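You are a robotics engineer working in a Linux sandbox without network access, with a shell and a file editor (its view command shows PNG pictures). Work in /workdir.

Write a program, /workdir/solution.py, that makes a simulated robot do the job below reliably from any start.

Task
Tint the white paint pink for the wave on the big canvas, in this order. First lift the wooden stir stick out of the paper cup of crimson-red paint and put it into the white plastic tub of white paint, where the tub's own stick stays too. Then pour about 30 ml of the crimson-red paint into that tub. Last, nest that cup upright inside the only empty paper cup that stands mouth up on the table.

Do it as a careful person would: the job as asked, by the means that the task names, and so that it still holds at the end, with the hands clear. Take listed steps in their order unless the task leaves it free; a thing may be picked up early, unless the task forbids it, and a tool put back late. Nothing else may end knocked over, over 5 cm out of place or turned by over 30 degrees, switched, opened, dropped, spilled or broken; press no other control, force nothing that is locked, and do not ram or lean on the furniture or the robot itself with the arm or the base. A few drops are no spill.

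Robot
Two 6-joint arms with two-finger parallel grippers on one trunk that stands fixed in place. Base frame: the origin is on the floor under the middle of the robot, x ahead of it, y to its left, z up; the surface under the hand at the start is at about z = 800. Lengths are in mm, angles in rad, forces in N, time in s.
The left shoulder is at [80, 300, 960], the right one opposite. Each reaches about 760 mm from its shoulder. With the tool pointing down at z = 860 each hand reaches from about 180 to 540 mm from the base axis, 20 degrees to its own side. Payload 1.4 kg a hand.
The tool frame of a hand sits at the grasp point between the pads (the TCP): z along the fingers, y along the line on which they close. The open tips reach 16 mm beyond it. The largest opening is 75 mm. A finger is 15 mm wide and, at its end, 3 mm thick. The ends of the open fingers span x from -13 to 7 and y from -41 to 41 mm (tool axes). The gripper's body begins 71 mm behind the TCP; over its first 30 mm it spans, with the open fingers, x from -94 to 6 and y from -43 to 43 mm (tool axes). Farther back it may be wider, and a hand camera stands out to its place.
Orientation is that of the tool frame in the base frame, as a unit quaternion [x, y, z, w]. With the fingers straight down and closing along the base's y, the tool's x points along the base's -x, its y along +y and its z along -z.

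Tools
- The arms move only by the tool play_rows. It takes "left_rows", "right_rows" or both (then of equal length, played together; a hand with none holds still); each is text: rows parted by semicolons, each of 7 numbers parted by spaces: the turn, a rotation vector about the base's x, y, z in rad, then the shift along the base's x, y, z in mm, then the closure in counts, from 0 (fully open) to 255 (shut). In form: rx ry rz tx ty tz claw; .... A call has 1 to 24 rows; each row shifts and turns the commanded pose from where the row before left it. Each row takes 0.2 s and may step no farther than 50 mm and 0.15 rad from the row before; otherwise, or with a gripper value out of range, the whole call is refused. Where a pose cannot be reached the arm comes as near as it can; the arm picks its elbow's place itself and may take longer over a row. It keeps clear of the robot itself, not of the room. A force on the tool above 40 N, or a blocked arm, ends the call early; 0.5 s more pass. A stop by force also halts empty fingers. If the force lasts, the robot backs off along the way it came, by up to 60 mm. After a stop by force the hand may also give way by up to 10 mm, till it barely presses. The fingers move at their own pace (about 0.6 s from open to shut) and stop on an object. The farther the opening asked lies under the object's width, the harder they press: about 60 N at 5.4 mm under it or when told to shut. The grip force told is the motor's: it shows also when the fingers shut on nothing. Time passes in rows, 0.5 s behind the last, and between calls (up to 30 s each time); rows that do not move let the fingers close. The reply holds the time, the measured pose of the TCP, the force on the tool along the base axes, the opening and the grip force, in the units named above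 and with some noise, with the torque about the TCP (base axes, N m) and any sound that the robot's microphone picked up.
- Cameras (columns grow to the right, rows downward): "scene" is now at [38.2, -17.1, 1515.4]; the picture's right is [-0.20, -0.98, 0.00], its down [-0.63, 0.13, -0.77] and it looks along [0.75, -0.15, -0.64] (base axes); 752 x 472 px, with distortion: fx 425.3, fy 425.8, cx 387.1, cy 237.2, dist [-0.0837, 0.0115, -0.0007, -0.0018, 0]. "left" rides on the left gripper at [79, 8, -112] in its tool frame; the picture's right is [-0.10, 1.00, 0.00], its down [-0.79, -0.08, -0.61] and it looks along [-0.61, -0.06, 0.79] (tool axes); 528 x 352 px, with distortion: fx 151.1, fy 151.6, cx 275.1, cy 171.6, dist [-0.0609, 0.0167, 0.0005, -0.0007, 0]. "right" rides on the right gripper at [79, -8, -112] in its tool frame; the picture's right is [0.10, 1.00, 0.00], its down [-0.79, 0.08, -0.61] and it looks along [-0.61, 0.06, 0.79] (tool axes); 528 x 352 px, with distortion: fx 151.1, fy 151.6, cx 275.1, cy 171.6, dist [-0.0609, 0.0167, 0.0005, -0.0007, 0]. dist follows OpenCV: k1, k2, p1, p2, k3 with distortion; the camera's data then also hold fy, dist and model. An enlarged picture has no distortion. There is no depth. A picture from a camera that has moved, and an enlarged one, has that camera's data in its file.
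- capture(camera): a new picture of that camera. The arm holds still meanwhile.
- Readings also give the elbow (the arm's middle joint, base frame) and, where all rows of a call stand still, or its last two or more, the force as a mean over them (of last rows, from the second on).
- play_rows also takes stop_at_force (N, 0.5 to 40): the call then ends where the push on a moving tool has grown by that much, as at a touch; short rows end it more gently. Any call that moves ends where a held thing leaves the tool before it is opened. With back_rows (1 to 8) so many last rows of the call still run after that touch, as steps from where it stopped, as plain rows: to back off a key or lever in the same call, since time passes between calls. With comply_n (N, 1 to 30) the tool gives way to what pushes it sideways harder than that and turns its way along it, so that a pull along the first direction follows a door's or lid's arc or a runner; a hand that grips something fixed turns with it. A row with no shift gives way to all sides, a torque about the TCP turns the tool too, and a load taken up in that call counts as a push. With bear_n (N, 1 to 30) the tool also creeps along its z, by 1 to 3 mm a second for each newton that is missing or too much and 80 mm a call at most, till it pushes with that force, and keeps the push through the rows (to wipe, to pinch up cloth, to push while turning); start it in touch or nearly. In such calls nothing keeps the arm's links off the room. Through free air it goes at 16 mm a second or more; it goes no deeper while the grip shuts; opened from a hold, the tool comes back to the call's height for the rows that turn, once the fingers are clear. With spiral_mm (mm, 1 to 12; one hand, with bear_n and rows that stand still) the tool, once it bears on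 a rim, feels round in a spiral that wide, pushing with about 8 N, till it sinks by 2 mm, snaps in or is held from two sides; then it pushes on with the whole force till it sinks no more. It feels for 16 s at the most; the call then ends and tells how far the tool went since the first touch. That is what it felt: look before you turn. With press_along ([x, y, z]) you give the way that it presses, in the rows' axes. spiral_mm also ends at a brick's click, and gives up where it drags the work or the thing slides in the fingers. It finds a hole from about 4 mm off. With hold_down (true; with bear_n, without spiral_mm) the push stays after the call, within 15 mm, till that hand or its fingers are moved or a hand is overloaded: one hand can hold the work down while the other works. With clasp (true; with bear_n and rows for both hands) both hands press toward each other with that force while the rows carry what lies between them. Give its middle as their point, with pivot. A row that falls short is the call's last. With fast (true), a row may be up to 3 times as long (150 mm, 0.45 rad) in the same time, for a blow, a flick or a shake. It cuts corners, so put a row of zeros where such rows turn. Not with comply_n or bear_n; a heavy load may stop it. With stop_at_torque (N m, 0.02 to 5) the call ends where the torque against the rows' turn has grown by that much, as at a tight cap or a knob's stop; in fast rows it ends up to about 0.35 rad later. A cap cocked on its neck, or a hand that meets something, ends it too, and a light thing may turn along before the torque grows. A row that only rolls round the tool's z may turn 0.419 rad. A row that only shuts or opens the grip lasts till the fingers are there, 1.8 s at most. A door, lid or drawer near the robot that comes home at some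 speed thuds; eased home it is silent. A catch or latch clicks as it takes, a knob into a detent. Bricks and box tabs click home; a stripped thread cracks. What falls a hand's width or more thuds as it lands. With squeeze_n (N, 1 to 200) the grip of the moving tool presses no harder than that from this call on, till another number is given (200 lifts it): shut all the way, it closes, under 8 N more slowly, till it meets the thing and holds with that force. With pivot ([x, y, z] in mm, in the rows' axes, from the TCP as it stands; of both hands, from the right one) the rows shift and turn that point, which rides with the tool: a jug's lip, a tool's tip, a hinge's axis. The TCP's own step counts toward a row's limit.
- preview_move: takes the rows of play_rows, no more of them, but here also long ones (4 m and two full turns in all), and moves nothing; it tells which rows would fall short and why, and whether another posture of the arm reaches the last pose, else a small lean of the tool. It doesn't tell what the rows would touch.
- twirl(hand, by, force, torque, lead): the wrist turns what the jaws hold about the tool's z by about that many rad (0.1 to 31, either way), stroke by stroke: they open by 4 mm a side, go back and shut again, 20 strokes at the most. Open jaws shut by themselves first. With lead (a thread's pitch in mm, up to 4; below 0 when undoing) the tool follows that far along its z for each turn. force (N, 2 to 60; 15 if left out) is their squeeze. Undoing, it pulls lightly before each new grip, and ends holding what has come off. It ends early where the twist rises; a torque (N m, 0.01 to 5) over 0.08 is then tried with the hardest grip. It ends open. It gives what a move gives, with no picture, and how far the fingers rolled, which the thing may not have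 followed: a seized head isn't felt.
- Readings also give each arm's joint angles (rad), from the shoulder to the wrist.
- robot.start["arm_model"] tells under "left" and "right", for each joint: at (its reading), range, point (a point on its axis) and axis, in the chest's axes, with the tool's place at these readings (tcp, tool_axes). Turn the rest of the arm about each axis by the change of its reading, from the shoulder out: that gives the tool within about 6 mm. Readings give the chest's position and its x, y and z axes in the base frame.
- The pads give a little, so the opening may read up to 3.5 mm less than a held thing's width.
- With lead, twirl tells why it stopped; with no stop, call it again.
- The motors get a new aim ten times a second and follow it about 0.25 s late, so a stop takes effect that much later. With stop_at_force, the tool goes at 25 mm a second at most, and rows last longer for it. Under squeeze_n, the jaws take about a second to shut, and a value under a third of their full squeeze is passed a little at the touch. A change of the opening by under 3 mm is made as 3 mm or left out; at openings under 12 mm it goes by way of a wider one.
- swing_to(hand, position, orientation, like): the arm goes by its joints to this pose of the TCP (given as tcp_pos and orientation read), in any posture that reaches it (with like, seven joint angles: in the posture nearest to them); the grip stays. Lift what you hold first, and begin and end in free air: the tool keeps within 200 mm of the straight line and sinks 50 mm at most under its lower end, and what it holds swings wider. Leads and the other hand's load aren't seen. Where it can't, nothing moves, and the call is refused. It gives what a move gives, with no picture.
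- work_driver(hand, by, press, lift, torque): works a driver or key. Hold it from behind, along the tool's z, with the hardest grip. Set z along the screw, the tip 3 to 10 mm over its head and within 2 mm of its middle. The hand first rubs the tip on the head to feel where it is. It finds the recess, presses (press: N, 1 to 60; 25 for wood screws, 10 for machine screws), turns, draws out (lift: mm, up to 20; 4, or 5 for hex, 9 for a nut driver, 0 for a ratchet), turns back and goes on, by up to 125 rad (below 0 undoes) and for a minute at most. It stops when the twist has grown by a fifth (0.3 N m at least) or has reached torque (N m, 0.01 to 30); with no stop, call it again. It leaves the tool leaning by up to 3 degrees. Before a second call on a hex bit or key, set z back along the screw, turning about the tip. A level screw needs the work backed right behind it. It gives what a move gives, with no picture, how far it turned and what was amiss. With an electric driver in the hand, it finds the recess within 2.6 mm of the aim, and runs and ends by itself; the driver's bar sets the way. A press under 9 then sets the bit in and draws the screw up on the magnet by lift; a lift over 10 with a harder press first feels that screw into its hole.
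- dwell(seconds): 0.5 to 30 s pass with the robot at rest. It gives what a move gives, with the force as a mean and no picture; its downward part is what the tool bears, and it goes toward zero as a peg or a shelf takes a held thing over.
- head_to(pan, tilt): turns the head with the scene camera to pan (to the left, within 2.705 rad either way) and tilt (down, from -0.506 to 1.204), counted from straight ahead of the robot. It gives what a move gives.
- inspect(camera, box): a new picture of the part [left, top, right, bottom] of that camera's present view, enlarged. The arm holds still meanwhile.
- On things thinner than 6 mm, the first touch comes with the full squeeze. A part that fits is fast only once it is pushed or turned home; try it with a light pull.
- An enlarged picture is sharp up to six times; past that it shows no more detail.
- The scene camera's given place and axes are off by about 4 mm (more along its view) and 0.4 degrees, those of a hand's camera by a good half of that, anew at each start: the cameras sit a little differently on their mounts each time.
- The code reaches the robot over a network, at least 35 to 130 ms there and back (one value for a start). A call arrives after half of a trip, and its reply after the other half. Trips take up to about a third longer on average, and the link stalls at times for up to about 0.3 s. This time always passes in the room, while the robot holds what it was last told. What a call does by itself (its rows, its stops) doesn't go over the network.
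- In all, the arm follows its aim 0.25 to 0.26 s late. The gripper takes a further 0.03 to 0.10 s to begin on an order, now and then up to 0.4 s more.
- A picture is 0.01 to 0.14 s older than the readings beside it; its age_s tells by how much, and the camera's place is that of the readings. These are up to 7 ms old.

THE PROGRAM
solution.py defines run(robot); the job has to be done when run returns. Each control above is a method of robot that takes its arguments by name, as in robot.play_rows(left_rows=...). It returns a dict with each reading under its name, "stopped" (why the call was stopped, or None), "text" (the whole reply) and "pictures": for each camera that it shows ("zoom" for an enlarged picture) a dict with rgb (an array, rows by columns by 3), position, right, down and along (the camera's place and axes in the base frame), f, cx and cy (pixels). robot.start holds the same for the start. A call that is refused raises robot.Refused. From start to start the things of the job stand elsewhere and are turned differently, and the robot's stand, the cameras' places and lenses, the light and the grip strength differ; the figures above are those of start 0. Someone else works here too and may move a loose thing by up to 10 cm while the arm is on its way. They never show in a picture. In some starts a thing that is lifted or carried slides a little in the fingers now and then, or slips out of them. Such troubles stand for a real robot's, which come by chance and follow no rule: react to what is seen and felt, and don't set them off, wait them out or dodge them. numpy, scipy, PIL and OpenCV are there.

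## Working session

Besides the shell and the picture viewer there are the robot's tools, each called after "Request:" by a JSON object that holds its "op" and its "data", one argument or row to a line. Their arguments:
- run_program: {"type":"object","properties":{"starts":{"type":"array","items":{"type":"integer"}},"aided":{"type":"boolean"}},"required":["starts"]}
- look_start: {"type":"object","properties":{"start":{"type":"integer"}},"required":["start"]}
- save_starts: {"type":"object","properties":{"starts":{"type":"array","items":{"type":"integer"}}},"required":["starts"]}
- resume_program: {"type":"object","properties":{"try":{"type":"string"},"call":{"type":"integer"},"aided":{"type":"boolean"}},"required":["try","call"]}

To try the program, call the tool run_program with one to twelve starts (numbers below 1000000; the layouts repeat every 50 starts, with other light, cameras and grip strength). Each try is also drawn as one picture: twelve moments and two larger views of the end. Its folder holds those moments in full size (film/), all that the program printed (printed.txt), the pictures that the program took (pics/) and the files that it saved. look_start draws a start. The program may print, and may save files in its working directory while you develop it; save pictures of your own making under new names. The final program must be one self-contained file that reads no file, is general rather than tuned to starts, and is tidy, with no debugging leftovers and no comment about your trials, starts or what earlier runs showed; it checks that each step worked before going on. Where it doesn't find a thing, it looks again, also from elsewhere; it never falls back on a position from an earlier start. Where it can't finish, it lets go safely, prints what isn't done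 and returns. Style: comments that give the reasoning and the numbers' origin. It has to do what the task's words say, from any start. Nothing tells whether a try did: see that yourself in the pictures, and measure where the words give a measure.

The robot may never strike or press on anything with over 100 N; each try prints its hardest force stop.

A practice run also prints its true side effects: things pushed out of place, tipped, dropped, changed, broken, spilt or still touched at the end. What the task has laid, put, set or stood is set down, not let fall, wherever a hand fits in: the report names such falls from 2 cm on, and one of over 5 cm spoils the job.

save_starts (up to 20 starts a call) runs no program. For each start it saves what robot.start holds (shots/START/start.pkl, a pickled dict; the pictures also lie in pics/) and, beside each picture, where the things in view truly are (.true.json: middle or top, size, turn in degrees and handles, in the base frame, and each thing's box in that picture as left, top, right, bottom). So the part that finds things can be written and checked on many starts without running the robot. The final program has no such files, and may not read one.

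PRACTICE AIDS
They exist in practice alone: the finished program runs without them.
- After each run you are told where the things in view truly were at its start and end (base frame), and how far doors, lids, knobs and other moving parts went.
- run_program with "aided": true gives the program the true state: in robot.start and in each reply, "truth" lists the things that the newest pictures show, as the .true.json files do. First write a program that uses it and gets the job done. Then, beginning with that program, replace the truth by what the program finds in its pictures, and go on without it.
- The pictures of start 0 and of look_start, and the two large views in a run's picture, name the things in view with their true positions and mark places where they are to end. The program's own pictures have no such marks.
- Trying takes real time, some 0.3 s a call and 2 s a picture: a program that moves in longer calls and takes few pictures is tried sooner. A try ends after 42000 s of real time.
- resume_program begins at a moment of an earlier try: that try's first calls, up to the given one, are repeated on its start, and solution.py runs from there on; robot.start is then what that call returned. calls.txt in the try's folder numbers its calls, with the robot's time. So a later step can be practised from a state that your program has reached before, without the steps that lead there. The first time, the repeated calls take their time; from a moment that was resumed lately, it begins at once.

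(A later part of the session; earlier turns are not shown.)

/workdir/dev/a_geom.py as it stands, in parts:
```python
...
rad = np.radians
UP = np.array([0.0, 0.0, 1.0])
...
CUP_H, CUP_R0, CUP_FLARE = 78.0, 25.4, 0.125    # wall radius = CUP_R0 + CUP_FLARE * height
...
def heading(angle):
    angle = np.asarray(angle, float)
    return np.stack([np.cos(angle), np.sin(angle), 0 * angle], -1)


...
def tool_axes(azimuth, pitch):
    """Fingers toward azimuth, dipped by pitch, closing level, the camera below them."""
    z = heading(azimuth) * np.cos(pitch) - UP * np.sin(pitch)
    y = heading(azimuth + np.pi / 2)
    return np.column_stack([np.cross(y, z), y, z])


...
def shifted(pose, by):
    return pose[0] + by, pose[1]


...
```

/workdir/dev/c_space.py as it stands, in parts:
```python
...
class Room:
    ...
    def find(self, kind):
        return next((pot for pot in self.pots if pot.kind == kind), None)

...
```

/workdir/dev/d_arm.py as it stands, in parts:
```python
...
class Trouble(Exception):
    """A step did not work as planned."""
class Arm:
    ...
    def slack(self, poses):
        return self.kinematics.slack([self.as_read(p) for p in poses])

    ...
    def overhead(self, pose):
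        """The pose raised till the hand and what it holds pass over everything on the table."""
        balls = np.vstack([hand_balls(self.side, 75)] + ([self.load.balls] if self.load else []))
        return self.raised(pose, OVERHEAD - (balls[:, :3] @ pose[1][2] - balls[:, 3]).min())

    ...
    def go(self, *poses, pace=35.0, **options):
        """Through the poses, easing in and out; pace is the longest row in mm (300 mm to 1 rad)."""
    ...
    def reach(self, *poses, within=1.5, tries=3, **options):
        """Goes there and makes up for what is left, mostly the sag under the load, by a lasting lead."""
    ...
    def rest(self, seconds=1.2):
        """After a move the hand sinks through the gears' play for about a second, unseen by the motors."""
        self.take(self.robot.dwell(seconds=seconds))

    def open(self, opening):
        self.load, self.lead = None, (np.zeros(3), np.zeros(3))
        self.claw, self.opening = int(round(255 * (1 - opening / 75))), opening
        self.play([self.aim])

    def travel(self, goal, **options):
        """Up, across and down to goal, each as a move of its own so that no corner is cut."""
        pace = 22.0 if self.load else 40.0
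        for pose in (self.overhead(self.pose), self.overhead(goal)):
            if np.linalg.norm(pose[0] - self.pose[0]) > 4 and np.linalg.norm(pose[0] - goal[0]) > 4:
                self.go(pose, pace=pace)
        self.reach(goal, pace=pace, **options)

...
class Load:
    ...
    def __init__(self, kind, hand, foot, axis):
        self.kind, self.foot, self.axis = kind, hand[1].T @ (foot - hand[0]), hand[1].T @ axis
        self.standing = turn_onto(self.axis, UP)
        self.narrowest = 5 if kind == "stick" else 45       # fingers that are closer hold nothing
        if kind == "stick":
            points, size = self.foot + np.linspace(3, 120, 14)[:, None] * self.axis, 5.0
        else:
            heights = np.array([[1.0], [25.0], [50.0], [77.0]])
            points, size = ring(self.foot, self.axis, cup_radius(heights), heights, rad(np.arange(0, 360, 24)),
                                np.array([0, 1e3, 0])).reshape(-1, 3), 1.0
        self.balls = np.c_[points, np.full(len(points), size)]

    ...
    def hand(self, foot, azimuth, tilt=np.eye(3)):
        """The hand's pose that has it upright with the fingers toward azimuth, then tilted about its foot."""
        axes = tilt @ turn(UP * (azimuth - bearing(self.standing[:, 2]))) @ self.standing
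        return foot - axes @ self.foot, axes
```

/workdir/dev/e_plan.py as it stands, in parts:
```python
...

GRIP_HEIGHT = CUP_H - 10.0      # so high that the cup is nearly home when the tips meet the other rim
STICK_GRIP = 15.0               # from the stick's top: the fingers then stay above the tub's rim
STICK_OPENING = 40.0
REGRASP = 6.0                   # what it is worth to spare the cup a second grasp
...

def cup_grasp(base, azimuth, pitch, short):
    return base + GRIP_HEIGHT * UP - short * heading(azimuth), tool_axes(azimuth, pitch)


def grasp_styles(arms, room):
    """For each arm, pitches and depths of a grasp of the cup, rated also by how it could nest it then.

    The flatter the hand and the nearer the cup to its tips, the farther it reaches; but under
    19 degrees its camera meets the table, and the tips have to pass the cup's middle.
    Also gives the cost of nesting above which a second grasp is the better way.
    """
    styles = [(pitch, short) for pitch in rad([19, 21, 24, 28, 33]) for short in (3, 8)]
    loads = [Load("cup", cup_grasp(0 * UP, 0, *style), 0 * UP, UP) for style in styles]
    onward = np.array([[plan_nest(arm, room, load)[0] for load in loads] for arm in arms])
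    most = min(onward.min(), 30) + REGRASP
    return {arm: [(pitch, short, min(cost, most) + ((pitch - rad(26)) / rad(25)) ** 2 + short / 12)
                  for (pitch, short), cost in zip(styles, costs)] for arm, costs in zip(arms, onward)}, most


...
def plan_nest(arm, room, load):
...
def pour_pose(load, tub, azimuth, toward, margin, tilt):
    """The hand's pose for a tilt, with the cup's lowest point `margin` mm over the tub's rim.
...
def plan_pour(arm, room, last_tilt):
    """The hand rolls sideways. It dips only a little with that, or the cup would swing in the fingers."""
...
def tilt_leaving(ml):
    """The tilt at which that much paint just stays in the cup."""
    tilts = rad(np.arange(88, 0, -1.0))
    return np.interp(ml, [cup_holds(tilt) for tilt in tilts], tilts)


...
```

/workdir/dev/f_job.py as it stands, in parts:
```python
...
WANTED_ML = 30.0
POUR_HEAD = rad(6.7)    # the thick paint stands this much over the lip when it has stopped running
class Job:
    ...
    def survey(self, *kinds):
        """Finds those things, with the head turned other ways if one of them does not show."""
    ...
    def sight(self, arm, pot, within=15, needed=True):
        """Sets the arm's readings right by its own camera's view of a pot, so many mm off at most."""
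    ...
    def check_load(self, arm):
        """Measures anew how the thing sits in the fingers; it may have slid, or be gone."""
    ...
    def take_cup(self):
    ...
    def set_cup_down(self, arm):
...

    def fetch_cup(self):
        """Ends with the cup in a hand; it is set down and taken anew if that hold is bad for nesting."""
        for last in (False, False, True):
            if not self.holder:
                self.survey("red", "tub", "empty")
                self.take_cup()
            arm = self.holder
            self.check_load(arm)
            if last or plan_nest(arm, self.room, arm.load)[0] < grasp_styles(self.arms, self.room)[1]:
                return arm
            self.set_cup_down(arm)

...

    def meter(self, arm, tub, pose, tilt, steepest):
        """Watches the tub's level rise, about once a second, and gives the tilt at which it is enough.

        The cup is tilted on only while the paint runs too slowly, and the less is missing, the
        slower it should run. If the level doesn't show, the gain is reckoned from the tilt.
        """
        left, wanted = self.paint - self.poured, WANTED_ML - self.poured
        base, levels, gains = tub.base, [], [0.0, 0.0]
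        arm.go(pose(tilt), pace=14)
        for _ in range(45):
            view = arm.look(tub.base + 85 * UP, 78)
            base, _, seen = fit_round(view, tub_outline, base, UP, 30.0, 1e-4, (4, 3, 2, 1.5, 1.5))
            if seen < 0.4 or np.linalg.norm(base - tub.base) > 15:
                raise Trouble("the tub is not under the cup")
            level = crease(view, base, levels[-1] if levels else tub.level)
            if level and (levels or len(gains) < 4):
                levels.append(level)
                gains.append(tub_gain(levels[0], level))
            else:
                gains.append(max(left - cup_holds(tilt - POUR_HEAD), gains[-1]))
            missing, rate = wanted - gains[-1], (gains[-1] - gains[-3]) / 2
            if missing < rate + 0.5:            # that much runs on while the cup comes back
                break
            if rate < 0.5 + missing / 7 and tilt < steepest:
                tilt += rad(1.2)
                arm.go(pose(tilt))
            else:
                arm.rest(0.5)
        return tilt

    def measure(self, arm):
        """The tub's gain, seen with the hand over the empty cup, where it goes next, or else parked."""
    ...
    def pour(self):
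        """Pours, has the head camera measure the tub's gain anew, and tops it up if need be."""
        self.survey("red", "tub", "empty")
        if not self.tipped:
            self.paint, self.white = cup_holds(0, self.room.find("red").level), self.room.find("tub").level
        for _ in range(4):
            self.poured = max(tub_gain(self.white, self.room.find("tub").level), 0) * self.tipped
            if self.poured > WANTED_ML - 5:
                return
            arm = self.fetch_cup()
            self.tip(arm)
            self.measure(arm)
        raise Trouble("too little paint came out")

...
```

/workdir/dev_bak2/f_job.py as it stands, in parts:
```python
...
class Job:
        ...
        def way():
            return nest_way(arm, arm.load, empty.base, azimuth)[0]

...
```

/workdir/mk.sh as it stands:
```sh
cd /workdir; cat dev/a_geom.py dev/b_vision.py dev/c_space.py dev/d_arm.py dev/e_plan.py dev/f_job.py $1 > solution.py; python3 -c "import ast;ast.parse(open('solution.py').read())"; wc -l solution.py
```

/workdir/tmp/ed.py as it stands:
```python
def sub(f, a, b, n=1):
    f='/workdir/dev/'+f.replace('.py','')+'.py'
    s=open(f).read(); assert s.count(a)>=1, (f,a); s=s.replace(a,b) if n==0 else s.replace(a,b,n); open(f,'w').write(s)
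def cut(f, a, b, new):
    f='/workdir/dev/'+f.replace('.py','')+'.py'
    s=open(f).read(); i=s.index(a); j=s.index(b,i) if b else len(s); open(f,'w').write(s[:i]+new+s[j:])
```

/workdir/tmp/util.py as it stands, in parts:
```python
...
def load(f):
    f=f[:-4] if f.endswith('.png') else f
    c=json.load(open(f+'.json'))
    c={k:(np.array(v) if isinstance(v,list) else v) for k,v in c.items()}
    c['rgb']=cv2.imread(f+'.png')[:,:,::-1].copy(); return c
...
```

```bash
cd /workdir; cp -r dev dev_bak3; cd tmp; cat > e50.py <<'EOF'
from ed import *
sub('e_plan','''GRIP_HEIGHT = CUP_H - 10.0      # so high that the cup is nearly home when the tips meet the other rim
STICK_GRIP = 15.0               # from the stick's top: the fingers then stay above the tub's rim
''','''GRIP_HEIGHT = CUP_H - 15.0      # so high that the cup is nearly home when the tips meet the other rim
STICK_GRIP = 22.0               # from the stick's top: the fingers then stay above the tub's rim
''')
sub('e_plan','''def cup_grasp(base, azimuth, pitch, short):
    return base + GRIP_HEIGHT * UP - short * heading(azimuth), tool_axes(azimuth, pitch)
''','''def cup_grasp(base, azimuth, pitch, short):
    """A hand that dips by under 21 degrees grips higher, or its camera would meet the table."""
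    height = GRIP_HEIGHT + 145 * max(rad(21) - pitch, 0)
    return base + height * UP - short * heading(azimuth), tool_axes(azimuth, pitch)
''')
sub('e_plan','''    The flatter the hand and the nearer the cup to its tips, the farther it reaches; but under
    19 degrees its camera meets the table, and the tips have to pass the cup's middle.
    Also gives the cost of nesting above which a second grasp is the better way.
''','''    The flatter the hand and the nearer the cup to its tips, the farther it reaches; but the tips
    have to pass the cup's middle. Also gives the cost of nesting above which a second grasp is
    the better way.
''')
sub('d_arm','''        self.narrowest = 5 if kind == "stick" else 45       # fingers that are closer hold nothing
''','''        self.narrowest = 5 if kind == "stick" else 45       # fingers that are closer hold nothing
        self.by_rim = -self.foot @ self.axis > CUP_H - 3    # a cup that has slid so far falls when tilted
''')
cut('f_job','    def fetch_cup(self):','    def meter(self','''    def fetch_cup(self, to_pour):
        """Ends with the cup in a hand. It is set down and taken anew if the hold is bad for what is to come."""
        for again in range(6):
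            if not self.holder:
                self.survey("red", "tub", "empty")
                self.take_cup()
            arm = self.holder
            self.check_load(arm)
            nests = again > 1 or plan_nest(arm, self.room, arm.load)[0] < grasp_styles(self.arms, self.room)[1]
            if nests and not (to_pour and arm.load.by_rim):
                return arm
            self.set_cup_down(arm)
        raise Trouble("the cup keeps sliding")

    def tip(self, arm):
        """Tilts the cup over the tub, lets what is still wanted run out and rights the cup.

        Nothing is poured if the cup has slid too far; the answer tells whether it was.
        """
        tub, dry = self.room.find("tub"), tilt_leaving(self.paint - self.poured) - rad(5)
        steepest = tilt_leaving(self.paint - WANTED_ML) + POUR_HEAD + rad(6)
        plan = plan_pour(arm, self.room, steepest)[1]
        if not plan:
            raise Trouble("no clear way to pour")

        def pose(tilt):
            return pour_pose(arm.load, tub, *plan, tilt)

        def poses(begin, end):
            return [pose(tilt) for tilt in np.linspace(begin, end, 9)[1:]]

        arm.travel(arm.overhead(pose(0.0)), tries=1)
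        self.check_load(arm)
        if arm.load.by_rim:
            return False
        plan = plan_pour(arm, self.room, steepest)[1] or plan
        # Only the rolled hand's camera shows the tub below it; till then the cup stays higher.
        arm.reach(*(shifted(p, 18 * UP) for p in poses(0, dry)), tries=1, pace=20)
        self.sight(arm, tub, 35)
        arm.reach(pose(dry), within=3, pace=10)
        self.sight(arm, tub)
        self.check_load(arm)
        if arm.slack(poses(dry, steepest)).min() < -3:
            raise Trouble("the cup has swung too far to pour so")
        firm = not arm.load.by_rim
        if firm:
            self.tipped = True
            arm.go(*poses(self.meter(arm, tub, pose, dry + rad(7), steepest), dry), pace=25)
            arm.rest(1.5)
        arm.go(*poses(dry, 0), pace=20)
        return firm

''')
sub('f_job','''        for _ in range(4):
            self.poured''','''        for _ in range(7):
            self.poured''')
sub('f_job','''            arm = self.fetch_cup()
            self.tip(arm)
            self.measure(arm)
''','''            arm = self.fetch_cup(to_pour=True)
            if self.tip(arm):
                self.measure(arm)
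''')
sub('f_job','''            arm = self.fetch_cup()
            self.lower_into''','''            arm = self.fetch_cup(to_pour=False)
            self.lower_into''')
EOF
python3 e50.py; cd ..; sh mk.sh dev/z_dbg.py; cat tmp/mockall.sh; nproc; sh tmp/mockall.sh; cat tmp/mk.txt
```

```text
1609 solution.py
cd /workdir; export OMP_NUM_THREADS=1 OPENBLAS_NUM_THREADS=1
python3 tmp/mock.py $(seq 0 2 39) > tmp/mk_a.txt 2>&1 & python3 tmp/mock.py $(seq 1 2 39) > tmp/mk_b.txt 2>&1; wait; sort -n tmp/mk_a.txt tmp/mk_b.txt > tmp/mk.txt
2
0 stick l az-32 p20; set az-62 p35; cup r az-12 p28; down [678. -63.]; cup l az-42 p19; pour az-47 as80 m18; nest az-21 p18 h27 sl1 32s
1 stick l az-32 p25; set az-64 p40; cup l az-12 p19; pour az-44 as-80 m18; nest az7 p19 h27 sl0 13s
2 stick l az-32 p20; set az-67 p35; cup r az-15 p19; pour az14 as80 m18; nest az20 p16 h27 sl3 12s
3 stick l az-32 p25; set az-65 p40; cup l az-12 p19; pour az-50 as-80 m18; nest az2 p19 h27 sl0 10s
4 stick l az-32 p25; set az-57 p40; cup l az-12 p24; pour az-47 as80 m18; nest az-7 p24 h28 sl0 11s
5 stick l az-32 p25; set az-56 p40; cup l az-12 p24; pour az-41 as-80 m18; nest az-17 p24 h27 sl0 11s
6 stick l az-32 p25; set az-56 p40; cup l az-8 p28; pour az-46 as-80 m18; nest az15 p28 h32 sl0 11s
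7 stick l az-32 p25; set az-57 p40; cup l az-11 p28; pour az-47 as-80 m18; nest az-5 p28 h33 sl0 10s
8 stick l az-32 p25; set az-57 p40; cup l az-8 p28; pour az-52 as80 m18; nest az4 p28 h28 sl0 10s
9 stick l az-32 p25; set az-64 p40; cup r az-16 p24; pour az20 as80 m18; nest az39 p24 h31 sl0 11s
10 stick l az-32 p25; set az-64 p40; cup l az-13 p19; pour az-44 as-80 m18; nest az-5 p13 h27 sl6 9s
11 stick l az-32 p25; set az-63 p40; cup l az-12 p19; pour az-43 as-80 m18; nest az-9 p19 h27 sl0 9s
12 stick l az-32 p25; set az-61 p40; cup l az-8 p28; pour az-51 as80 m18; nest az-6 p28 h30 sl0 9s
13 stick l az-32 p25; set az-64 p40; cup l az-13 p19; pour az-44 as-80 m18; nest az-8 p19 h27 sl0 10s
14 stick l az-32 p25; set az-57 p40; cup l az-9 p28; pour az-47 as-80 m18; nest az-18 p28 h33 sl0 10s
15 stick l az-32 p20; set az-62 p35; cup r az-12 p28; down [671. -66.]; cup l az-43 p19; pour az-47 as-80 m18; nest az-9 p16 h27 sl3 27s
16 stick l az-32 p25; set az-57 p40; cup l az-8 p28; pour az-47 as-80 m18; nest az12 p28 h32 sl0 9s
17 stick l az-32 p25; set az-60 p40; cup l az-7 p28; pour az-50 as80 m18; nest az3 p28 h31 sl0 9s
18 stick l az-32 p25; set az-56 p40; cup l az-8 p28; pour az-51 as80 m18; nest az-9 p28 h34 sl0 9s
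19 stick l az-32 p25; set az-64 p40; cup l az-12 p19; pour az-44 as-80 m18; nest az15 p19 h27 sl0 8s
20 stick l az-32 p20; set az-46 p35; cup r az-8 p19; down [606.  -9.]; cup l az-33 p24; pour az-41 as-80 m18; nest az-5 p24 h27 sl0 18s
21 stick l az-32 p25; set az-48 p40; cup l az-15 p19; pour az-43 as80 m18; nest az-7 p19 h27 sl0 7s
22 stick l az-32 p25; set az-59 p40; cup l az-8 p28; pour az-44 as-80 m18; nest az-13 p28 h29 sl0 9s
23 stick l az-32 p25; set az-61 p40; cup l az-8 p28; pour az-51 as80 m18; nest az-18 p28 h30 sl0 9s
24 stick l az-32 p25; set az-63 p40; cup l az-12 p19; pour az-43 as-80 m18; nest az-7 p19 h27 sl0 8s
25 stick l az-32 p25; set az-61 p40; cup l az-8 p28; pour az-51 as80 m18; nest az-40 p28 h30 sl0 9s
26 stick l az-32 p25; set az-58 p40; cup r az-12 p28; pour az21 as80 m18; nest az32 p28 h32 sl0 8s
27 stick l az-32 p25; set az-58 p40; cup l az-7 p28; pour az-43 as80 m18; nest az9 p28 h31 sl0 9s
28 stick l az-32 p25; set az-59 p40; cup l az-8 p28; pour az-44 as80 m18; nest az-14 p28 h32 sl0 9s
29 stick l az-32 p20; set az-62 p35; cup r az-11 p28; down [675. -63.]; cup l az-43 p24; pour az-47 as-80 m18; nest az-16 p24 h33 sl0 24s
30 stick l az-32 p25; set az-58 p40; cup l az-7 p28; pour az-43 as80 m18; nest az-27 p28 h33 sl0 9s
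31 stick l az-32 p25; set az-59 p40; cup l az-8 p28; pour az-44 as80 m18; nest az-28 p28 h35 sl0 9s
32 stick l az-32 p25; set az-60 p40; cup l az-7 p28; pour az-50 as-80 m18; nest az-8 p28 h30 sl0 9s
33 stick l az-32 p20; set az-46 p35; cup r az-12 p19; pour az18 as80 m18; nest az28 p14 h27 sl5 7s
34 stick l az-32 p25; set az-59 p40; cup l az-8 p28; pour az-44 as80 m18; nest az10 p28 h32 sl0 9s
35 stick l az-32 p25; set az-64 p40; cup l az-12 p19; pour az-44 as-80 m18; nest az-8 p19 h28 sl0 8s
36 stick l az-32 p25; set az-58 p40; cup l az-9 p28; pour az-48 as80 m18; nest az-8 p28 h30 sl0 8s
37 stick l az-32 p25; set az-65 p40; cup l az-12 p19; pour az-40 as80 m18; nest az-12 p12 h29 sl7 8s
38 stick l az-32 p25; set az-60 p40; cup l az-12 p19; pour az-40 as80 m18; nest az-13 p10 h33 sl9 8s
39 stick l az-32 p25; set az-61 p40; cup l az-8 p28; pour az-51 as-80 m18; nest az14 p28 h35 sl0 9s
```

Request:
{"op": "run_program", "data": {
  "starts": [32,71,60,88,87,65,70,83,50,79],
  "aided": true
}}

```text
start 32: the program ran to its end; ended at 209 s after 173 calls; force stops 0; side effects: none; picture: runs/037_start32/film.png
truly, at the start (base frame, mm): magenta stir stick middle [575.0, -62.0, 867.0], turned 148.0 degrees; white paint tub middle [410.0, -135.0, 854.0], turned 90.0 degrees; magenta paint cup middle [593.0, -73.0, 839.0], turned 90.0 degrees; empty paper cup middle [710.0, 87.0, 839.0], turned 128.0 degrees; white stir stick middle [407.0, -126.0, 861.0], turned 109.0 degrees; upturned paper cup middle [554.0, -178.0, 839.0], turned -50.0 degrees; airbrush middle [422.0, 42.0, 808.0], turned 179.0 degrees; airbrush trigger middle [412.0, 15.0, 811.0], slid to -0.0 (shut 0.0, open 3.0); blue stir stick middle [658.0, -18.0, 867.0],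 turned -173.0 degrees; large wet canvas middle [750.0, -450.0, 893.0], turned 90.0 degrees; blue paint cup middle [679.0, -16.0, 839.0], turned 90.0 degrees
truly, at the end (base frame, mm): magenta stir stick middle [395.0, -131.0, 863.0], turned 111.0 degrees; white paint tub middle [410.0, -135.0, 854.0], turned 90.0 degrees; magenta paint cup middle [706.0, 88.0, 868.0], turned 88.0 degrees; empty paper cup middle [706.0, 88.0, 839.0], turned 119.0 degrees; white stir stick middle [409.0, -126.0, 861.0], turned 110.0 degrees; upturned paper cup middle [554.0, -178.0, 839.0], turned -50.0 degrees; upturned paper cup middle [554.0, -722.0, 839.0], turned -50.0 degrees
truly, parts that move: airbrush trigger slides from 0 (shut) to 3 (open) mm: -0 at the start, -0 to -0 on the way, -0 at the end
Done: about 32 ml poured.
shut l 14.3 [550.4 -38.6 910. ] az-28 p25
release stick [ 391.7 -143.1  803.9] tilt 12.2
shut l 58.0 [588.3 -67.1 864.4] az-14 p28
meter: paint 97 poured 0 tilt 65.1 (nom 61.4) true 64 0 2 2 1 3 4 5 4 3 6 9 12 12 17 19 22 23 25 26 27 29
poured 32.3
release cup [705.8  91.6 829.8] tilt 5.8
  true [706.0, 88.0, 865.0] 1 [825.0, 905.0]

start 71: the program ran to its end; ended at 215 s after 170 calls; force stops 0; side effects: none; picture: runs/037_start71/film.png
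truly, at the start (base frame, mm): magenta stir stick middle [675.0, -62.0, 867.0], turned 148.0 degrees; white paint tub middle [510.0, -135.0, 854.0], turned 90.0 degrees; magenta paint cup middle [693.0, -73.0, 839.0], turned 90.0 degrees; empty paper cup middle [722.0, 93.0, 839.0], turned 143.0 degrees; white stir stick middle [507.0, -126.0, 861.0], turned 109.0 degrees; upturned paper cup middle [654.0, -178.0, 839.0], turned -50.0 degrees; airbrush middle [522.0, 42.0, 808.0], turned 179.0 degrees; airbrush trigger middle [512.0, 15.0, 811.0], slid to -0.0 (shut 0.0, open 3.0)
truly, at the end (base frame, mm): magenta stir stick middle [495.0, -131.0, 863.0], turned 111.0 degrees; white paint tub middle [510.0, -135.0, 854.0], turned 90.0 degrees; magenta paint cup middle [722.0, 95.0, 868.0], turned 147.0 degrees; empty paper cup middle [722.0, 95.0, 839.0], turned 146.0 degrees; white stir stick middle [510.0, -125.0, 861.0], turned 111.0 degrees
truly, parts that move: airbrush trigger slides from 0 (shut) to 3 (open) mm: -0 at the start, -0 to -0 on the way, -0 at the end
Done: about 27 ml poured.
shut l 14.6 [651.9 -48.3 910.4] az-34 p20
release stick [ 493.3 -156.9  808.3] tilt 20.1
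shut r 58.8 [684.7 -73.1 870. ] az-16 p18
meter: paint 90 poured 0 tilt 63.6 (nom 63.4) true 63 0 1 2 3 3 5 7 10 13 15 19 20 22 22 23 26 29
poured 26.8
release cup [724.3  93.6 835.9] tilt 8.4
  true [718.0, 92.0, 877.0] 6 [834.0, 920.0]

start 60: the program ran to its end; ended at 195 s after 164 calls; force stops 0; side effects: none; picture: runs/037_start60/film.png
truly, at the start (base frame, mm): magenta stir stick middle [675.0, -62.0, 867.0], turned 148.0 degrees; white paint tub middle [510.0, -135.0, 854.0], turned 90.0 degrees; magenta paint cup middle [693.0, -73.0, 839.0], turned 90.0 degrees; empty paper cup middle [801.0, 110.0, 839.0], turned -4.0 degrees; white stir stick middle [507.0, -126.0, 861.0], turned 109.0 degrees; upturned paper cup middle [654.0, -178.0, 839.0], turned -50.0 degrees; airbrush middle [522.0, 42.0, 808.0], turned 179.0 degrees; airbrush trigger middle [512.0, 15.0, 811.0], slid to -0.0 (shut 0.0, open 3.0)
truly, at the end (base frame, mm): magenta stir stick middle [496.0, -129.0, 862.0], turned 110.0 degrees; white paint tub middle [509.0, -135.0, 854.0], turned 89.0 degrees; magenta paint cup middle [800.0, 110.0, 869.0], turned 99.0 degrees; empty paper cup middle [800.0, 110.0, 839.0], turned -4.0 degrees; white stir stick middle [509.0, -126.0, 862.0], turned 108.0 degrees
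truly, parts that move: airbrush trigger slides from 0 (shut) to 3 (open) mm: -0 at the start, -0 to -0 on the way, -0 at the end; relief valve pull knob slides from 0 (shut) to 5 (open) mm: -0 at the start, -0 to -0 on the way, -0 at the end
Done: about 28 ml poured.
shut l 14.7 [650.6 -39.  901.9] az-32 p25
release stick [ 492.4 -147.1  803.1] tilt 11.9
shut l 60.5 [685.4 -65.9 868.3] az-12 p19
meter: paint 98 poured 0 tilt 59.8 (nom 61.0) true 60 0 1 1 0 2 4 5 8 8 12 19 21 23 25 28
poured 28.4
release cup [806.7 116.7 828.2] tilt 7.0
  true [798.0, 111.0, 870.0] 2 [829.0, 911.0]

start 88: the program ran to its end; ended at 203 s after 168 calls; force stops 0; side effects: none; picture: runs/037_start88/film.png
truly, at the start (base frame, mm): magenta stir stick middle [675.0, -12.0, 867.0], turned 148.0 degrees; white paint tub middle [510.0, -85.0, 854.0], turned 90.0 degrees; magenta paint cup middle [693.0, -23.0, 839.0], turned 90.0 degrees; empty paper cup middle [811.0, 124.0, 839.0], turned 3.0 degrees; white stir stick middle [507.0, -76.0, 861.0], turned 109.0 degrees; airbrush middle [522.0, 92.0, 808.0], turned 179.0 degrees; airbrush trigger middle [512.0, 65.0, 811.0], slid to -0.0 (shut 0.0, open 3.0); upturned paper cup middle [654.0, -128.0, 839.0], turned -50.0 degrees
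truly, at the end (base frame, mm): magenta stir stick middle [496.0, -81.0, 863.0], turned 111.0 degrees; white paint tub middle [510.0, -85.0, 854.0], turned 90.0 degrees; magenta paint cup middle [811.0, 123.0, 869.0], turned 86.0 degrees; empty paper cup middle [811.0, 123.0, 839.0], turned 4.0 degrees; white stir stick middle [510.0, -75.0, 861.0], turned 111.0 degrees
truly, parts that move: airbrush trigger slides from 0 (shut) to 3 (open) mm: -0 at the start, -0 to -0 on the way, -0 at the end
Done: about 27 ml poured.
shut l 14.7 [658.6  14.9 908.4] az-30 p25
release stick [ 503.4 -100.2  809.1] tilt 20.2
shut l 58.4 [693.7 -10.1 868.4] az-11 p19
meter: paint 104 poured 0 tilt 59.4 (nom 59.5) true 59 0 1 1 1 2 3 4 6 10 13 16 19 22 21 24 25 27 29
poured 26.8
release cup [828.5 135.2 848.1] tilt 14.0
  true [807.0, 123.0, 889.0] 11 [842.0, 935.0]

start 87: the program ran to its end; ended at 200 s after 169 calls; force stops 0; side effects: none; picture: runs/037_start87/film.png
truly, at the start (base frame, mm): magenta stir stick middle [675.0, -12.0, 867.0], turned 148.0 degrees; white paint tub middle [510.0, -85.0, 854.0], turned 90.0 degrees; magenta paint cup middle [693.0, -23.0, 839.0], turned 90.0 degrees; empty paper cup middle [805.0, 137.0, 839.0], turned -99.0 degrees; white stir stick middle [507.0, -76.0, 861.0], turned 109.0 degrees; airbrush middle [522.0, 92.0, 808.0], turned 179.0 degrees; airbrush trigger middle [512.0, 65.0, 811.0], slid to -0.0 (shut 0.0, open 3.0); upturned paper cup middle [654.0, -128.0, 839.0], turned -50.0 degrees; blue stir stick middle [758.0, 32.0, 867.0], turned -173.0 degrees
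truly, at the end (base frame, mm): magenta stir stick middle [519.0, -66.0, 865.0], turned 129.0 degrees; white paint tub middle [510.0, -85.0, 854.0], turned 90.0 degrees; magenta paint cup middle [799.0, 140.0, 868.0], turned 87.0 degrees; empty paper cup middle [799.0, 140.0, 839.0], turned -98.0 degrees; white stir stick middle [507.0, -76.0, 861.0], turned 109.0 degrees
truly, parts that move: airbrush trigger slides from 0 (shut) to 3 (open) mm: -0 at the start, -0 to -0 on the way, -0 at the end; relief valve pull knob slides from 0 (shut) to 5 (open) mm: -0 at the start, -0 to -0 on the way, -0 at the end
Done: about 25 ml poured.
shut l 14.8 [656.1   2.  905.1] az-32 p25
release stick [542.2 -81.5 810.4] tilt 12.5
shut l 58.8 [697.2 -24.  867.6] az-12 p19
meter: paint 107 poured 0 tilt 56.9 (nom 58.5) true 58 0 1 0 1 2 2 4 8 10 12 16 20 22 25 26 28 28
poured 25.3
release cup [815.8 135.2 826.6] tilt 4.4
  true [799.0, 140.0, 867.0] 1 [827.0, 907.0]

start 65: the program ran to its end; ended at 258 s after 200 calls; force stops 0; side effects: none; picture: runs/037_start65/film.png
truly, at the start (base frame, mm): magenta stir stick middle [675.0, -112.0, 867.0], turned 148.0 degrees; white paint tub middle [510.0, -185.0, 854.0], turned 90.0 degrees; magenta paint cup middle [693.0, -123.0, 839.0], turned 90.0 degrees; empty paper cup middle [779.0, 58.0, 839.0], turned -180.0 degrees; white stir stick middle [507.0, -176.0, 861.0], turned 109.0 degrees; upturned paper cup middle [654.0, -228.0, 839.0], turned -50.0 degrees; airbrush trigger middle [512.0, -35.0, 811.0], slid to -0.0 (shut 0.0, open 3.0); airbrush middle [522.0, -8.0, 808.0], turned 179.0 degrees; blue stir stick middle [758.0, -68.0, 867.0], turned -173.0 degrees; blue paint cup middle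 [779.0, -66.0, 839.0], turned 90.0 degrees
truly, at the end (base frame, mm): magenta stir stick middle [492.0, -182.0, 863.0], turned 117.0 degrees; white paint tub middle [510.0, -185.0, 854.0], turned 90.0 degrees; magenta paint cup middle [784.0, 57.0, 868.0], turned 146.0 degrees; empty paper cup middle [784.0, 57.0, 839.0], turned 177.0 degrees; white stir stick middle [507.0, -177.0, 862.0], turned 109.0 degrees; upturned paper cup middle [654.0, -228.0, 839.0], turned -50.0 degrees
truly, parts that move: airbrush trigger slides from 0 (shut) to 3 (open) mm: -0 at the start, -0 to -0 on the way, -0 at the end
Done: about 25 ml poured.
shut l 14.6 [655.2 -95.6 908.2] az-32 p20
release stick [ 511.8 -228.6  817.7] tilt 31.3
shut r 56.9 [ 696.4 -122.4  864. ] az-11 p28
release cup [680.5 -62.6 800.5] tilt 0.6
  true [676.0, -63.0, 839.0] 0 [800.0, 879.0]
shut l 58.7 [676.9 -63.2 868.7] az-42 p19
meter: paint 108 poured 0 tilt 55.6 (nom 58.4) true 55 0 -1 2 2 3 10 13 14 14 17 20 25 25 27 27 29
poured 25.3
release cup [788.1  57.9 828.9] tilt 6.7
  true [779.0, 59.0, 870.0] 4 [828.0, 912.0]

start 70: the program ran to its end; ended at 307 s after 245 calls; force stops 0; side effects: none; picture: runs/037_start70/film.png
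truly, at the start (base frame, mm): magenta stir stick middle [725.0, -62.0, 867.0], turned 148.0 degrees; white paint tub middle [560.0, -135.0, 854.0], turned 90.0 degrees; magenta paint cup middle [743.0, -73.0, 839.0], turned 90.0 degrees; empty paper cup middle [770.0, 107.0, 839.0], turned -68.0 degrees; white stir stick middle [557.0, -126.0, 861.0], turned 109.0 degrees; airbrush middle [572.0, 42.0, 808.0], turned 179.0 degrees; upturned paper cup middle [704.0, -178.0, 839.0], turned -50.0 degrees; airbrush trigger middle [562.0, 15.0, 811.0], slid to -0.0 (shut 0.0, open 3.0)
truly, at the end (base frame, mm): magenta stir stick middle [541.0, -134.0, 863.0], turned 121.0 degrees; white paint tub middle [560.0, -135.0, 854.0], turned 90.0 degrees; magenta paint cup middle [775.0, 107.0, 868.0], turned 117.0 degrees; empty paper cup middle [775.0, 107.0, 839.0], turned -67.0 degrees; white stir stick middle [557.0, -126.0, 861.0], turned 109.0 degrees
truly, parts that move: airbrush trigger slides from 0 (shut) to 3 (open) mm: -0 at the start, -0 to -0 on the way, -0 at the end
Setback: the left arm fell short
Done: about 29 ml poured.
shut l 14.4 [708.5 -42.  904.6] az-32 p20
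release stick [ 555.1 -150.3  804.4] tilt 19.8
shut r 59.3 [748.  -68.7 867.9] az-12 p19
release cup [613.4 -10.9 798.8] tilt 0.3
  true [608.0, -15.0, 841.0] 3 [799.0, 882.0]
shut l 58.1 [614.8 -13.7 863.7] az-39 p24
meter: paint 82 poured 0 tilt 68.3 (nom 65.7) true 68 0 0 -2 0 0 0 3 4 5 8 11 15 18 21 23 24 24 25 27 28
poured 29.2
TROUBLE 201 the left arm fell short
release cup [780.2 111.3 831.7] tilt 8.1
  true [763.0, 108.0, 872.0] 7 [827.0, 916.0]

start 83: the program ran to its end; ended at 235 s after 177 calls; force stops 0; side effects: none; picture: runs/037_start83/film.png
truly, at the start (base frame, mm): magenta stir stick middle [725.0, -62.0, 867.0], turned 148.0 degrees; white paint tub middle [560.0, -135.0, 854.0], turned 90.0 degrees; magenta paint cup middle [743.0, -73.0, 839.0], turned 90.0 degrees; empty paper cup middle [737.0, 63.0, 839.0], turned 99.0 degrees; white stir stick middle [557.0, -126.0, 861.0], turned 109.0 degrees; airbrush middle [572.0, 42.0, 808.0], turned 179.0 degrees; upturned paper cup middle [704.0, -178.0, 839.0], turned -50.0 degrees
truly, at the end (base frame, mm): magenta stir stick middle [542.0, -127.0, 863.0], turned 104.0 degrees; white paint tub middle [560.0, -135.0, 854.0], turned 90.0 degrees; magenta paint cup middle [739.0, 63.0, 868.0], turned 144.0 degrees; empty paper cup middle [739.0, 63.0, 839.0], turned 99.0 degrees; white stir stick middle [559.0, -126.0, 861.0], turned 106.0 degrees
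truly, parts that move: airbrush trigger slides from 0 (shut) to 3 (open) mm: -0 at the start, -0 to -0 on the way, -0 at the end
Done: about 27 ml poured.
shut l 14.6 [691.2 -54.9 907.2] az-34 p20
release stick [ 538.1 -160.4  807.1] tilt 19.9
shut r 58.6 [727.6 -81.8 870. ] az-12 p19
meter: paint 82 poured 0 tilt 63.3 (nom 65.5) true 63 0 -1 0 0 2 4 6 10 12 16 18 20 22 23 25 27 28 28 29
poured 26.8
release cup [726.6  51.2 827.7] tilt 0.1
  true [738.0, 62.0, 869.0] 2 [829.0, 910.0]

start 50: the program ran to its end; ended at 297 s after 225 calls; force stops 0; side effects: none; picture: runs/037_start50/film.png
truly, at the start (base frame, mm): magenta stir stick middle [675.0, -112.0, 867.0], turned 148.0 degrees; white paint tub middle [510.0, -185.0, 854.0], turned 90.0 degrees; magenta paint cup middle [693.0, -123.0, 839.0], turned 90.0 degrees; empty paper cup middle [768.0, 27.0, 839.0], turned 87.0 degrees; white stir stick middle [507.0, -176.0, 861.0], turned 109.0 degrees; upturned paper cup middle [654.0, -228.0, 839.0], turned -50.0 degrees; airbrush trigger middle [512.0, -35.0, 811.0], slid to -0.0 (shut 0.0, open 3.0); airbrush middle [522.0, -8.0, 808.0], turned 179.0 degrees; blue stir stick middle [758.0, -68.0, 867.0], turned -173.0 degrees
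truly, at the end (base frame, mm): magenta stir stick middle [496.0, -180.0, 862.0], turned 112.0 degrees; white paint tub middle [510.0, -185.0, 854.0], turned 90.0 degrees; magenta paint cup middle [764.0, 26.0, 869.0], turned 134.0 degrees; empty paper cup middle [764.0, 26.0, 839.0], turned 80.0 degrees; white stir stick middle [510.0, -176.0, 862.0], turned 110.0 degrees; upturned paper cup middle [654.0, -228.0, 839.0], turned -50.0 degrees
truly, parts that move: airbrush trigger slides from 0 (shut) to 3 (open) mm: -0 at the start, -0 to -0 on the way, -0 at the end
Done: about 28 ml poured.
shut l 14.4 [643.1 -95.7 908.2] az-34 p20
release stick [ 491.4 -211.7  806.9] tilt 19.7
shut r 60.4 [ 682.8 -123.3  864.1] az-17 p24
release cup [665.  -65.2 801.8] tilt 0.8
  true [674.0, -64.0, 840.0] 1 [800.0, 880.0]
shut l 61.6 [660.4 -64.9 867.7] az-46 p19
meter: paint 99 poured 0 tilt 56.1 (nom 60.8) true 57 0 0 1 2 8 8 10 13 18 25
meter: paint 99 poured 22 tilt 61.2 (nom 60.8) true 61 0 -1 2 2 4 2 5 5 8
poured 28.4
release cup [762.2  22.5 831.2] tilt 6.5
  true [759.0, 29.0, 871.0] 5 [828.0, 914.0]

start 79: the program ran to its end; ended at 385 s after 267 calls; force stops 0; side effects: none; picture: runs/037_start79/film.png
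truly, at the start (base frame, mm): magenta stir stick middle [675.0, -112.0, 867.0], turned 148.0 degrees; white paint tub middle [510.0, -185.0, 854.0], turned 90.0 degrees; magenta paint cup middle [693.0, -123.0, 839.0], turned 90.0 degrees; empty paper cup middle [766.0, 92.0, 839.0], turned -64.0 degrees; white stir stick middle [507.0, -176.0, 861.0], turned 109.0 degrees; upturned paper cup middle [654.0, -228.0, 839.0], turned -50.0 degrees; airbrush trigger middle [512.0, -35.0, 811.0], slid to -0.0 (shut 0.0, open 3.0); airbrush middle [522.0, -8.0, 808.0], turned 179.0 degrees; blue stir stick middle [758.0, -68.0, 867.0], turned -173.0 degrees
truly, at the end (base frame, mm): magenta stir stick middle [496.0, -180.0, 862.0], turned 112.0 degrees; white paint tub middle [510.0, -185.0, 854.0], turned 90.0 degrees; magenta paint cup middle [769.0, 93.0, 869.0], turned 132.0 degrees; empty paper cup middle [769.0, 93.0, 839.0], turned -57.0 degrees; white stir stick middle [510.0, -176.0, 862.0], turned 110.0 degrees; upturned paper cup middle [654.0, -228.0, 839.0], turned -50.0 degrees
truly, parts that move: airbrush trigger slides from 0 (shut) to 3 (open) mm: -0 at the start, -0 to -0 on the way, -0 at the end
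Done: about 31 ml poured.
shut l 14.5 [649.7 -94.8 908.5] az-34 p20
release stick [ 496.9 -200.5  807.1] tilt 20.0
shut r 59.4 [ 689.5 -119.   864.4] az-11 p28
release cup [672.9 -60.4 803. ] tilt 0.5
  true [675.0, -63.0, 840.0] 1 [800.0, 880.0]
shut l 61.5 [670.  -55.7 868.8] az-46 p19
release cup [635.9 -84.6 803.2] tilt 0.8
  true [638.0, -86.0, 840.0] 2 [799.0, 880.0]
shut l 58.6 [635.5 -77.2 864.3] az-60 p24
meter: paint 91 poured 0 tilt 58.3 (nom 62.9) true 58 0 2 3 7 9 13 15 19 22 24 25 26 28
meter: paint 91 poured 20 tilt 63.8 (nom 62.9) true 64 0 -1 -1 -2 -1 -1 2 4 7
poured 30.7
release cup [766.6  94.5 831.8] tilt 2.9
  true [767.0, 91.0, 871.0] 3 [829.0, 913.0]
```

```bash
cd /workdir; awk '$1>=175' runs/037_start70/log.txt | cut -c1-220 | head -70; python3 - <<'EOF'
import json,glob
T=json.load(open(glob.glob('shots/0/pics/*scene.true.json')[0]))
for t in T['things']:
    if 'tub' in t['name'] or 'magenta paint' in t['name']: print(t)
EOF
```

```text
176    weak fit_round 0.78
178    weak fit_round 0.78
182 meter: paint 82 poured 0 tilt 68.3 (nom 65.7) true 68 0 0 -2 0 0 0 3 4 5 8 11 15 18 21 23 24 24 25 27 28
183    TRUTH magenta paint cup [578.0, -108.0, 964.0] 100.0 46 [903.0, 1026.0]
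185    TRUTH magenta paint cup [568.0, -124.0, 957.0] 90.0 0 [917.0, 996.0]
186    TRUTH magenta paint cup [570.0, -122.0, 971.0] 90.0 1 [931.0, 1010.0]
187    TRUTH magenta paint cup [734.0, 106.0, 977.0] 125.0 6 [934.0, 1020.0]
187 reach l [ 741.8  116.5 1005.3] az-5 p24 miss [ 0.9  1.7 -0.9] tw [-0.2 -0.1  0.1] lead [ 1.7 -0.1  7.7] slack 9
188 poured 29.2
188 survey [('other', [839.0, -12.0], [182.0], 28.6, 0), ('empty', [780.0, 111.0], [], 20.8, 0), ('empty', [966.0, -33.0], [166.0], 41.4, 0), ('tub', [568.0, -133.0], [146.0, 112.0], 67.6, 314)]
188 survey [('other', [839.0, -12.0], [182.0], 28.6, 0), ('empty', [780.0, 111.0], [], 20.8, 0), ('empty', [966.0, -33.0], [166.0], 41.4, 0), ('tub', [568.0, -133.0], [146.0, 112.0], 67.6, 314)]
189   load cup [56.1 -3.2 30.8] [  2.4 -27.9] w 58.1
190    TRUTH magenta paint cup [665.0, 127.0, 982.0] 114.0 3 [941.0, 1023.0]
190 reach l [ 673.3  139.4 1006.9] az-15 p26 miss [ 0.3 -0.5  2. ] tw [-0.2 -0.2  0.2] lead [1.5 0.2 6.1] slack 69
192    TRUTH magenta paint cup [664.0, 128.0, 979.0] 114.0 3 [938.0, 1020.0]
193   sight [6.7 9.  5.1] ax [-1.5 -1.5] off [ 11.3   5.5 -15.3] twist [ 1.5  3.3 -0. ] tcp-base [-108.2   24.7  203.9]
194   load cup [55.7 -3.  31.4] [  2.4 -28.4] w 58.1
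195    TRUTH magenta paint cup [742.0, 112.0, 944.0] 114.0 2 [903.0, 985.0]
196    TRUTH magenta paint cup [744.0, 112.0, 951.0] 114.0 3 [909.0, 992.0]
196 reach l [752.4 118.5 973.9] az-15 p26 miss [0.7 1.4 1.7] tw [ 0.1 -0.1  0.1] lead [ 2.7 -0.2 10.3] slack 7
198   sight [3.1 1.6 0.9] ax [-0.1  0. ] off [  8.4   3.8 -16.2] twist [ 1.5  3.3 -0. ] tcp-base [-29.5   7.4 174.9]
199    TRUTH magenta paint cup [767.0, 109.0, 935.0] 114.0 8 [890.0, 981.0]
200    TRUTH magenta paint cup [761.0, 109.0, 912.0] 114.0 5 [869.0, 955.0]
201    TRUTH magenta paint cup [767.0, 109.0, 954.0] 114.0 9 [907.0, 1001.0]
201 TROUBLE 201 the left arm fell short
202    TRUTH magenta paint cup [768.0, 109.0, 958.0] 114.0 10 [911.0, 1005.0]
202 shut l 58.1 [774.6 114.1 983.6] az-14 p19
204    TRUTH magenta paint cup [761.0, 111.0, 991.0] 114.0 11 [944.0, 1039.0]
205    TRUTH magenta paint cup [535.0, 264.0, 981.0] 126.0 3 [939.0, 1022.0]
206    TRUTH magenta paint cup [315.0, 416.0, 1004.0] 139.0 3 [962.0, 1045.0]
206 reach l [ 320.  430. 1040.] az10 p28 miss [ -1.7  -2.8 -14.4] tw [-0.2  1.5 -0.3] lead [ 1.9 -0.1  0.7] slack 133
212 survey [('other', [839.0, -12.0], [182.0], 28.8, 0), ('empty', [780.0, 111.0], [], 20.8, 0), ('other', [406.0, 547.0], [], None, 0), ('empty', [966.0, -33.0], [166.0], 41.4, 0), ('tub', [568.0, -133.0], [146.0, 112.0
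212 survey [('other', [839.0, -12.0], [182.0], 28.8, 0), ('empty', [780.0, 111.0], [], 20.8, 0), ('other', [406.0, 547.0], [], None, 0), ('empty', [966.0, -33.0], [166.0], 41.4, 0), ('tub', [568.0, -133.0], [146.0, 112.0
213   load cup [55.7 -3.1 30.7] [  2.8 -28.3] w 58.1
214    TRUTH magenta paint cup [495.0, 279.0, 990.0] 127.0 4 [947.0, 1032.0]
215    TRUTH magenta paint cup [674.0, 133.0, 975.0] 115.0 7 [930.0, 1020.0]
215 reach l [ 680.2  137.1 1006.5] az-15 p26 miss [-0.7 -1.4 -6. ] tw [ 0.5  0.6 -0.4] lead [2.4 1.  5.5] slack 63
218   sight [-4.8 -4.2 -2.2] ax [ 0.2 -0.1] off [ 12.6   8.2 -14.3] twist [ 1.4  3.1 -0. ] tcp-base [-95.9  29.1 202.5]
219    weak fit_round 0.8
219   load cup [57.5 -4.4 33.4] [  3.4 -33.7] w 58.1
220    TRUTH magenta paint cup [738.0, 114.0, 938.0] 115.0 6 [894.0, 982.0]
221    TRUTH magenta paint cup [740.0, 113.0, 949.0] 115.0 7 [904.0, 994.0]
222    TRUTH magenta paint cup [739.0, 111.0, 941.0] 115.0 7 [896.0, 985.0]
222 reach l [751.7 118.6 976.6] az-15 p27 miss [-0.4 -2.1 -5.2] tw [-0.   0.4  0.1] lead [ 3.2  1.1 14.3] slack 6
224   sight [ 4.1 -0.   3.9] ax [-0.8  0.4] off [ 10.7   7.  -17.8] twist [ 1.9  3.9 -0. ] tcp-base [-30.2   4.4 168.4]
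225    TRUTH magenta paint cup [764.0, 106.0, 933.0] 114.0 12 [884.0, 982.0]
226    TRUTH magenta paint cup [766.0, 106.0, 935.0] 115.0 13 [886.0, 985.0]
226 reach l [771.4 113.4 956.1] az-15 p23 miss [ 0.2 -0.5 -2.2] tw [-0.2  0.   0. ] lead [ 0.6 -0.1  7.4] slack 6
227    TRUTH magenta paint cup [763.0, 107.0, 921.0] 115.0 11 [873.0, 968.0]
228   sight [0.7 0.9 1.6] ax [-0.5 -0.1] off [ 11.2   6.3 -19.3] twist [ 1.8  4.4 -0. ] tcp-base [ -8.4   1.1 147.5]
229    TRUTH magenta paint cup [763.0, 108.0, 899.0] 115.0 10 [853.0, 946.0]
230    TRUTH magenta paint cup [764.0, 107.0, 906.0] 115.0 10 [859.0, 954.0]
231    TRUTH magenta paint cup [764.0, 107.0, 891.0] 115.0 9 [845.0, 938.0]
231 reach l [774.8 112.5 928.4] az-15 p25 miss [  0.1  -0.5 -11.2] tw [0.2 0.6 0. ] lead [ 2.2  1.  17.1] slack 5
233   sight [ 1.6 -0.1 -1.9] ax [ 0.4 -0.4] off [  8.8   7.2 -17.5] twist [ 1.4  4.  -0. ] tcp-base [ -7.    1.9 118.7]
234    TRUTH magenta paint cup [770.0, 105.0, 887.0] 115.0 10 [840.0, 934.0]
234    TRUTH empty paper cup [774.0, 106.0, 839.0] -69.0 0 [800.0, 879.0]
235    TRUTH magenta paint cup [763.0, 109.0, 872.0] 115.0 7 [827.0, 916.0]
235    TRUTH empty paper cup [767.0, 107.0, 842.0] -70.0 7 [797.0, 887.0]
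235 reach l [777.  111.9 899.8] az-15 p25 miss [-1.8  0.6 -1.5] tw [0.4 0.8 0.2] lead [0.1 1.2 5.8] slack 4
236 release cup [780.2 111.3 831.7] tilt 8.1
236   true [763.0, 108.0, 872.0] 7 [827.0, 916.0]
237    TRUTH magenta paint cup [775.0, 107.0, 867.0] 116.0 0 [827.0, 906.0]
237    TRUTH empty paper cup [775.0, 107.0, 839.0] -67.0 0 [800.0, 878.0]
240 reach l [ 320.  430. 1040.] az10 p45 miss [-0.2 -0.3  1. ] tw [-0.3 -0.1 -0.1] lead [0. 0. 0.] slack 150
245 survey [('other', [839.0, -12.0], [182.0], 28.8, 0), ('nested red', [785.0, 111.0], [], None, 0), ('empty', [966.0, -33.0], [166.0], 41.4, 0), ('tub', [568.0, -133.0], [146.0, 112.0], 67.6, 315)]
{'name': 'white paint tub', 'centre': [510.0, -185.0, 854.0], 'size': [110.0, 107.0, 108.0], 'yaw': 90.0, 'tilt': 0, 'foot_top_z': [800.0, 908.0], 'box': [396, 293, 460, 369]}
{'name': 'magenta paint cup', 'centre': [693.0, -123.0, 839.0], 'size': [70.0, 69.0, 78.0], 'yaw': 90.0, 'tilt': 0, 'foot_top_z': [800.0, 878.0], 'box': [360, 253, 394, 298]}
```

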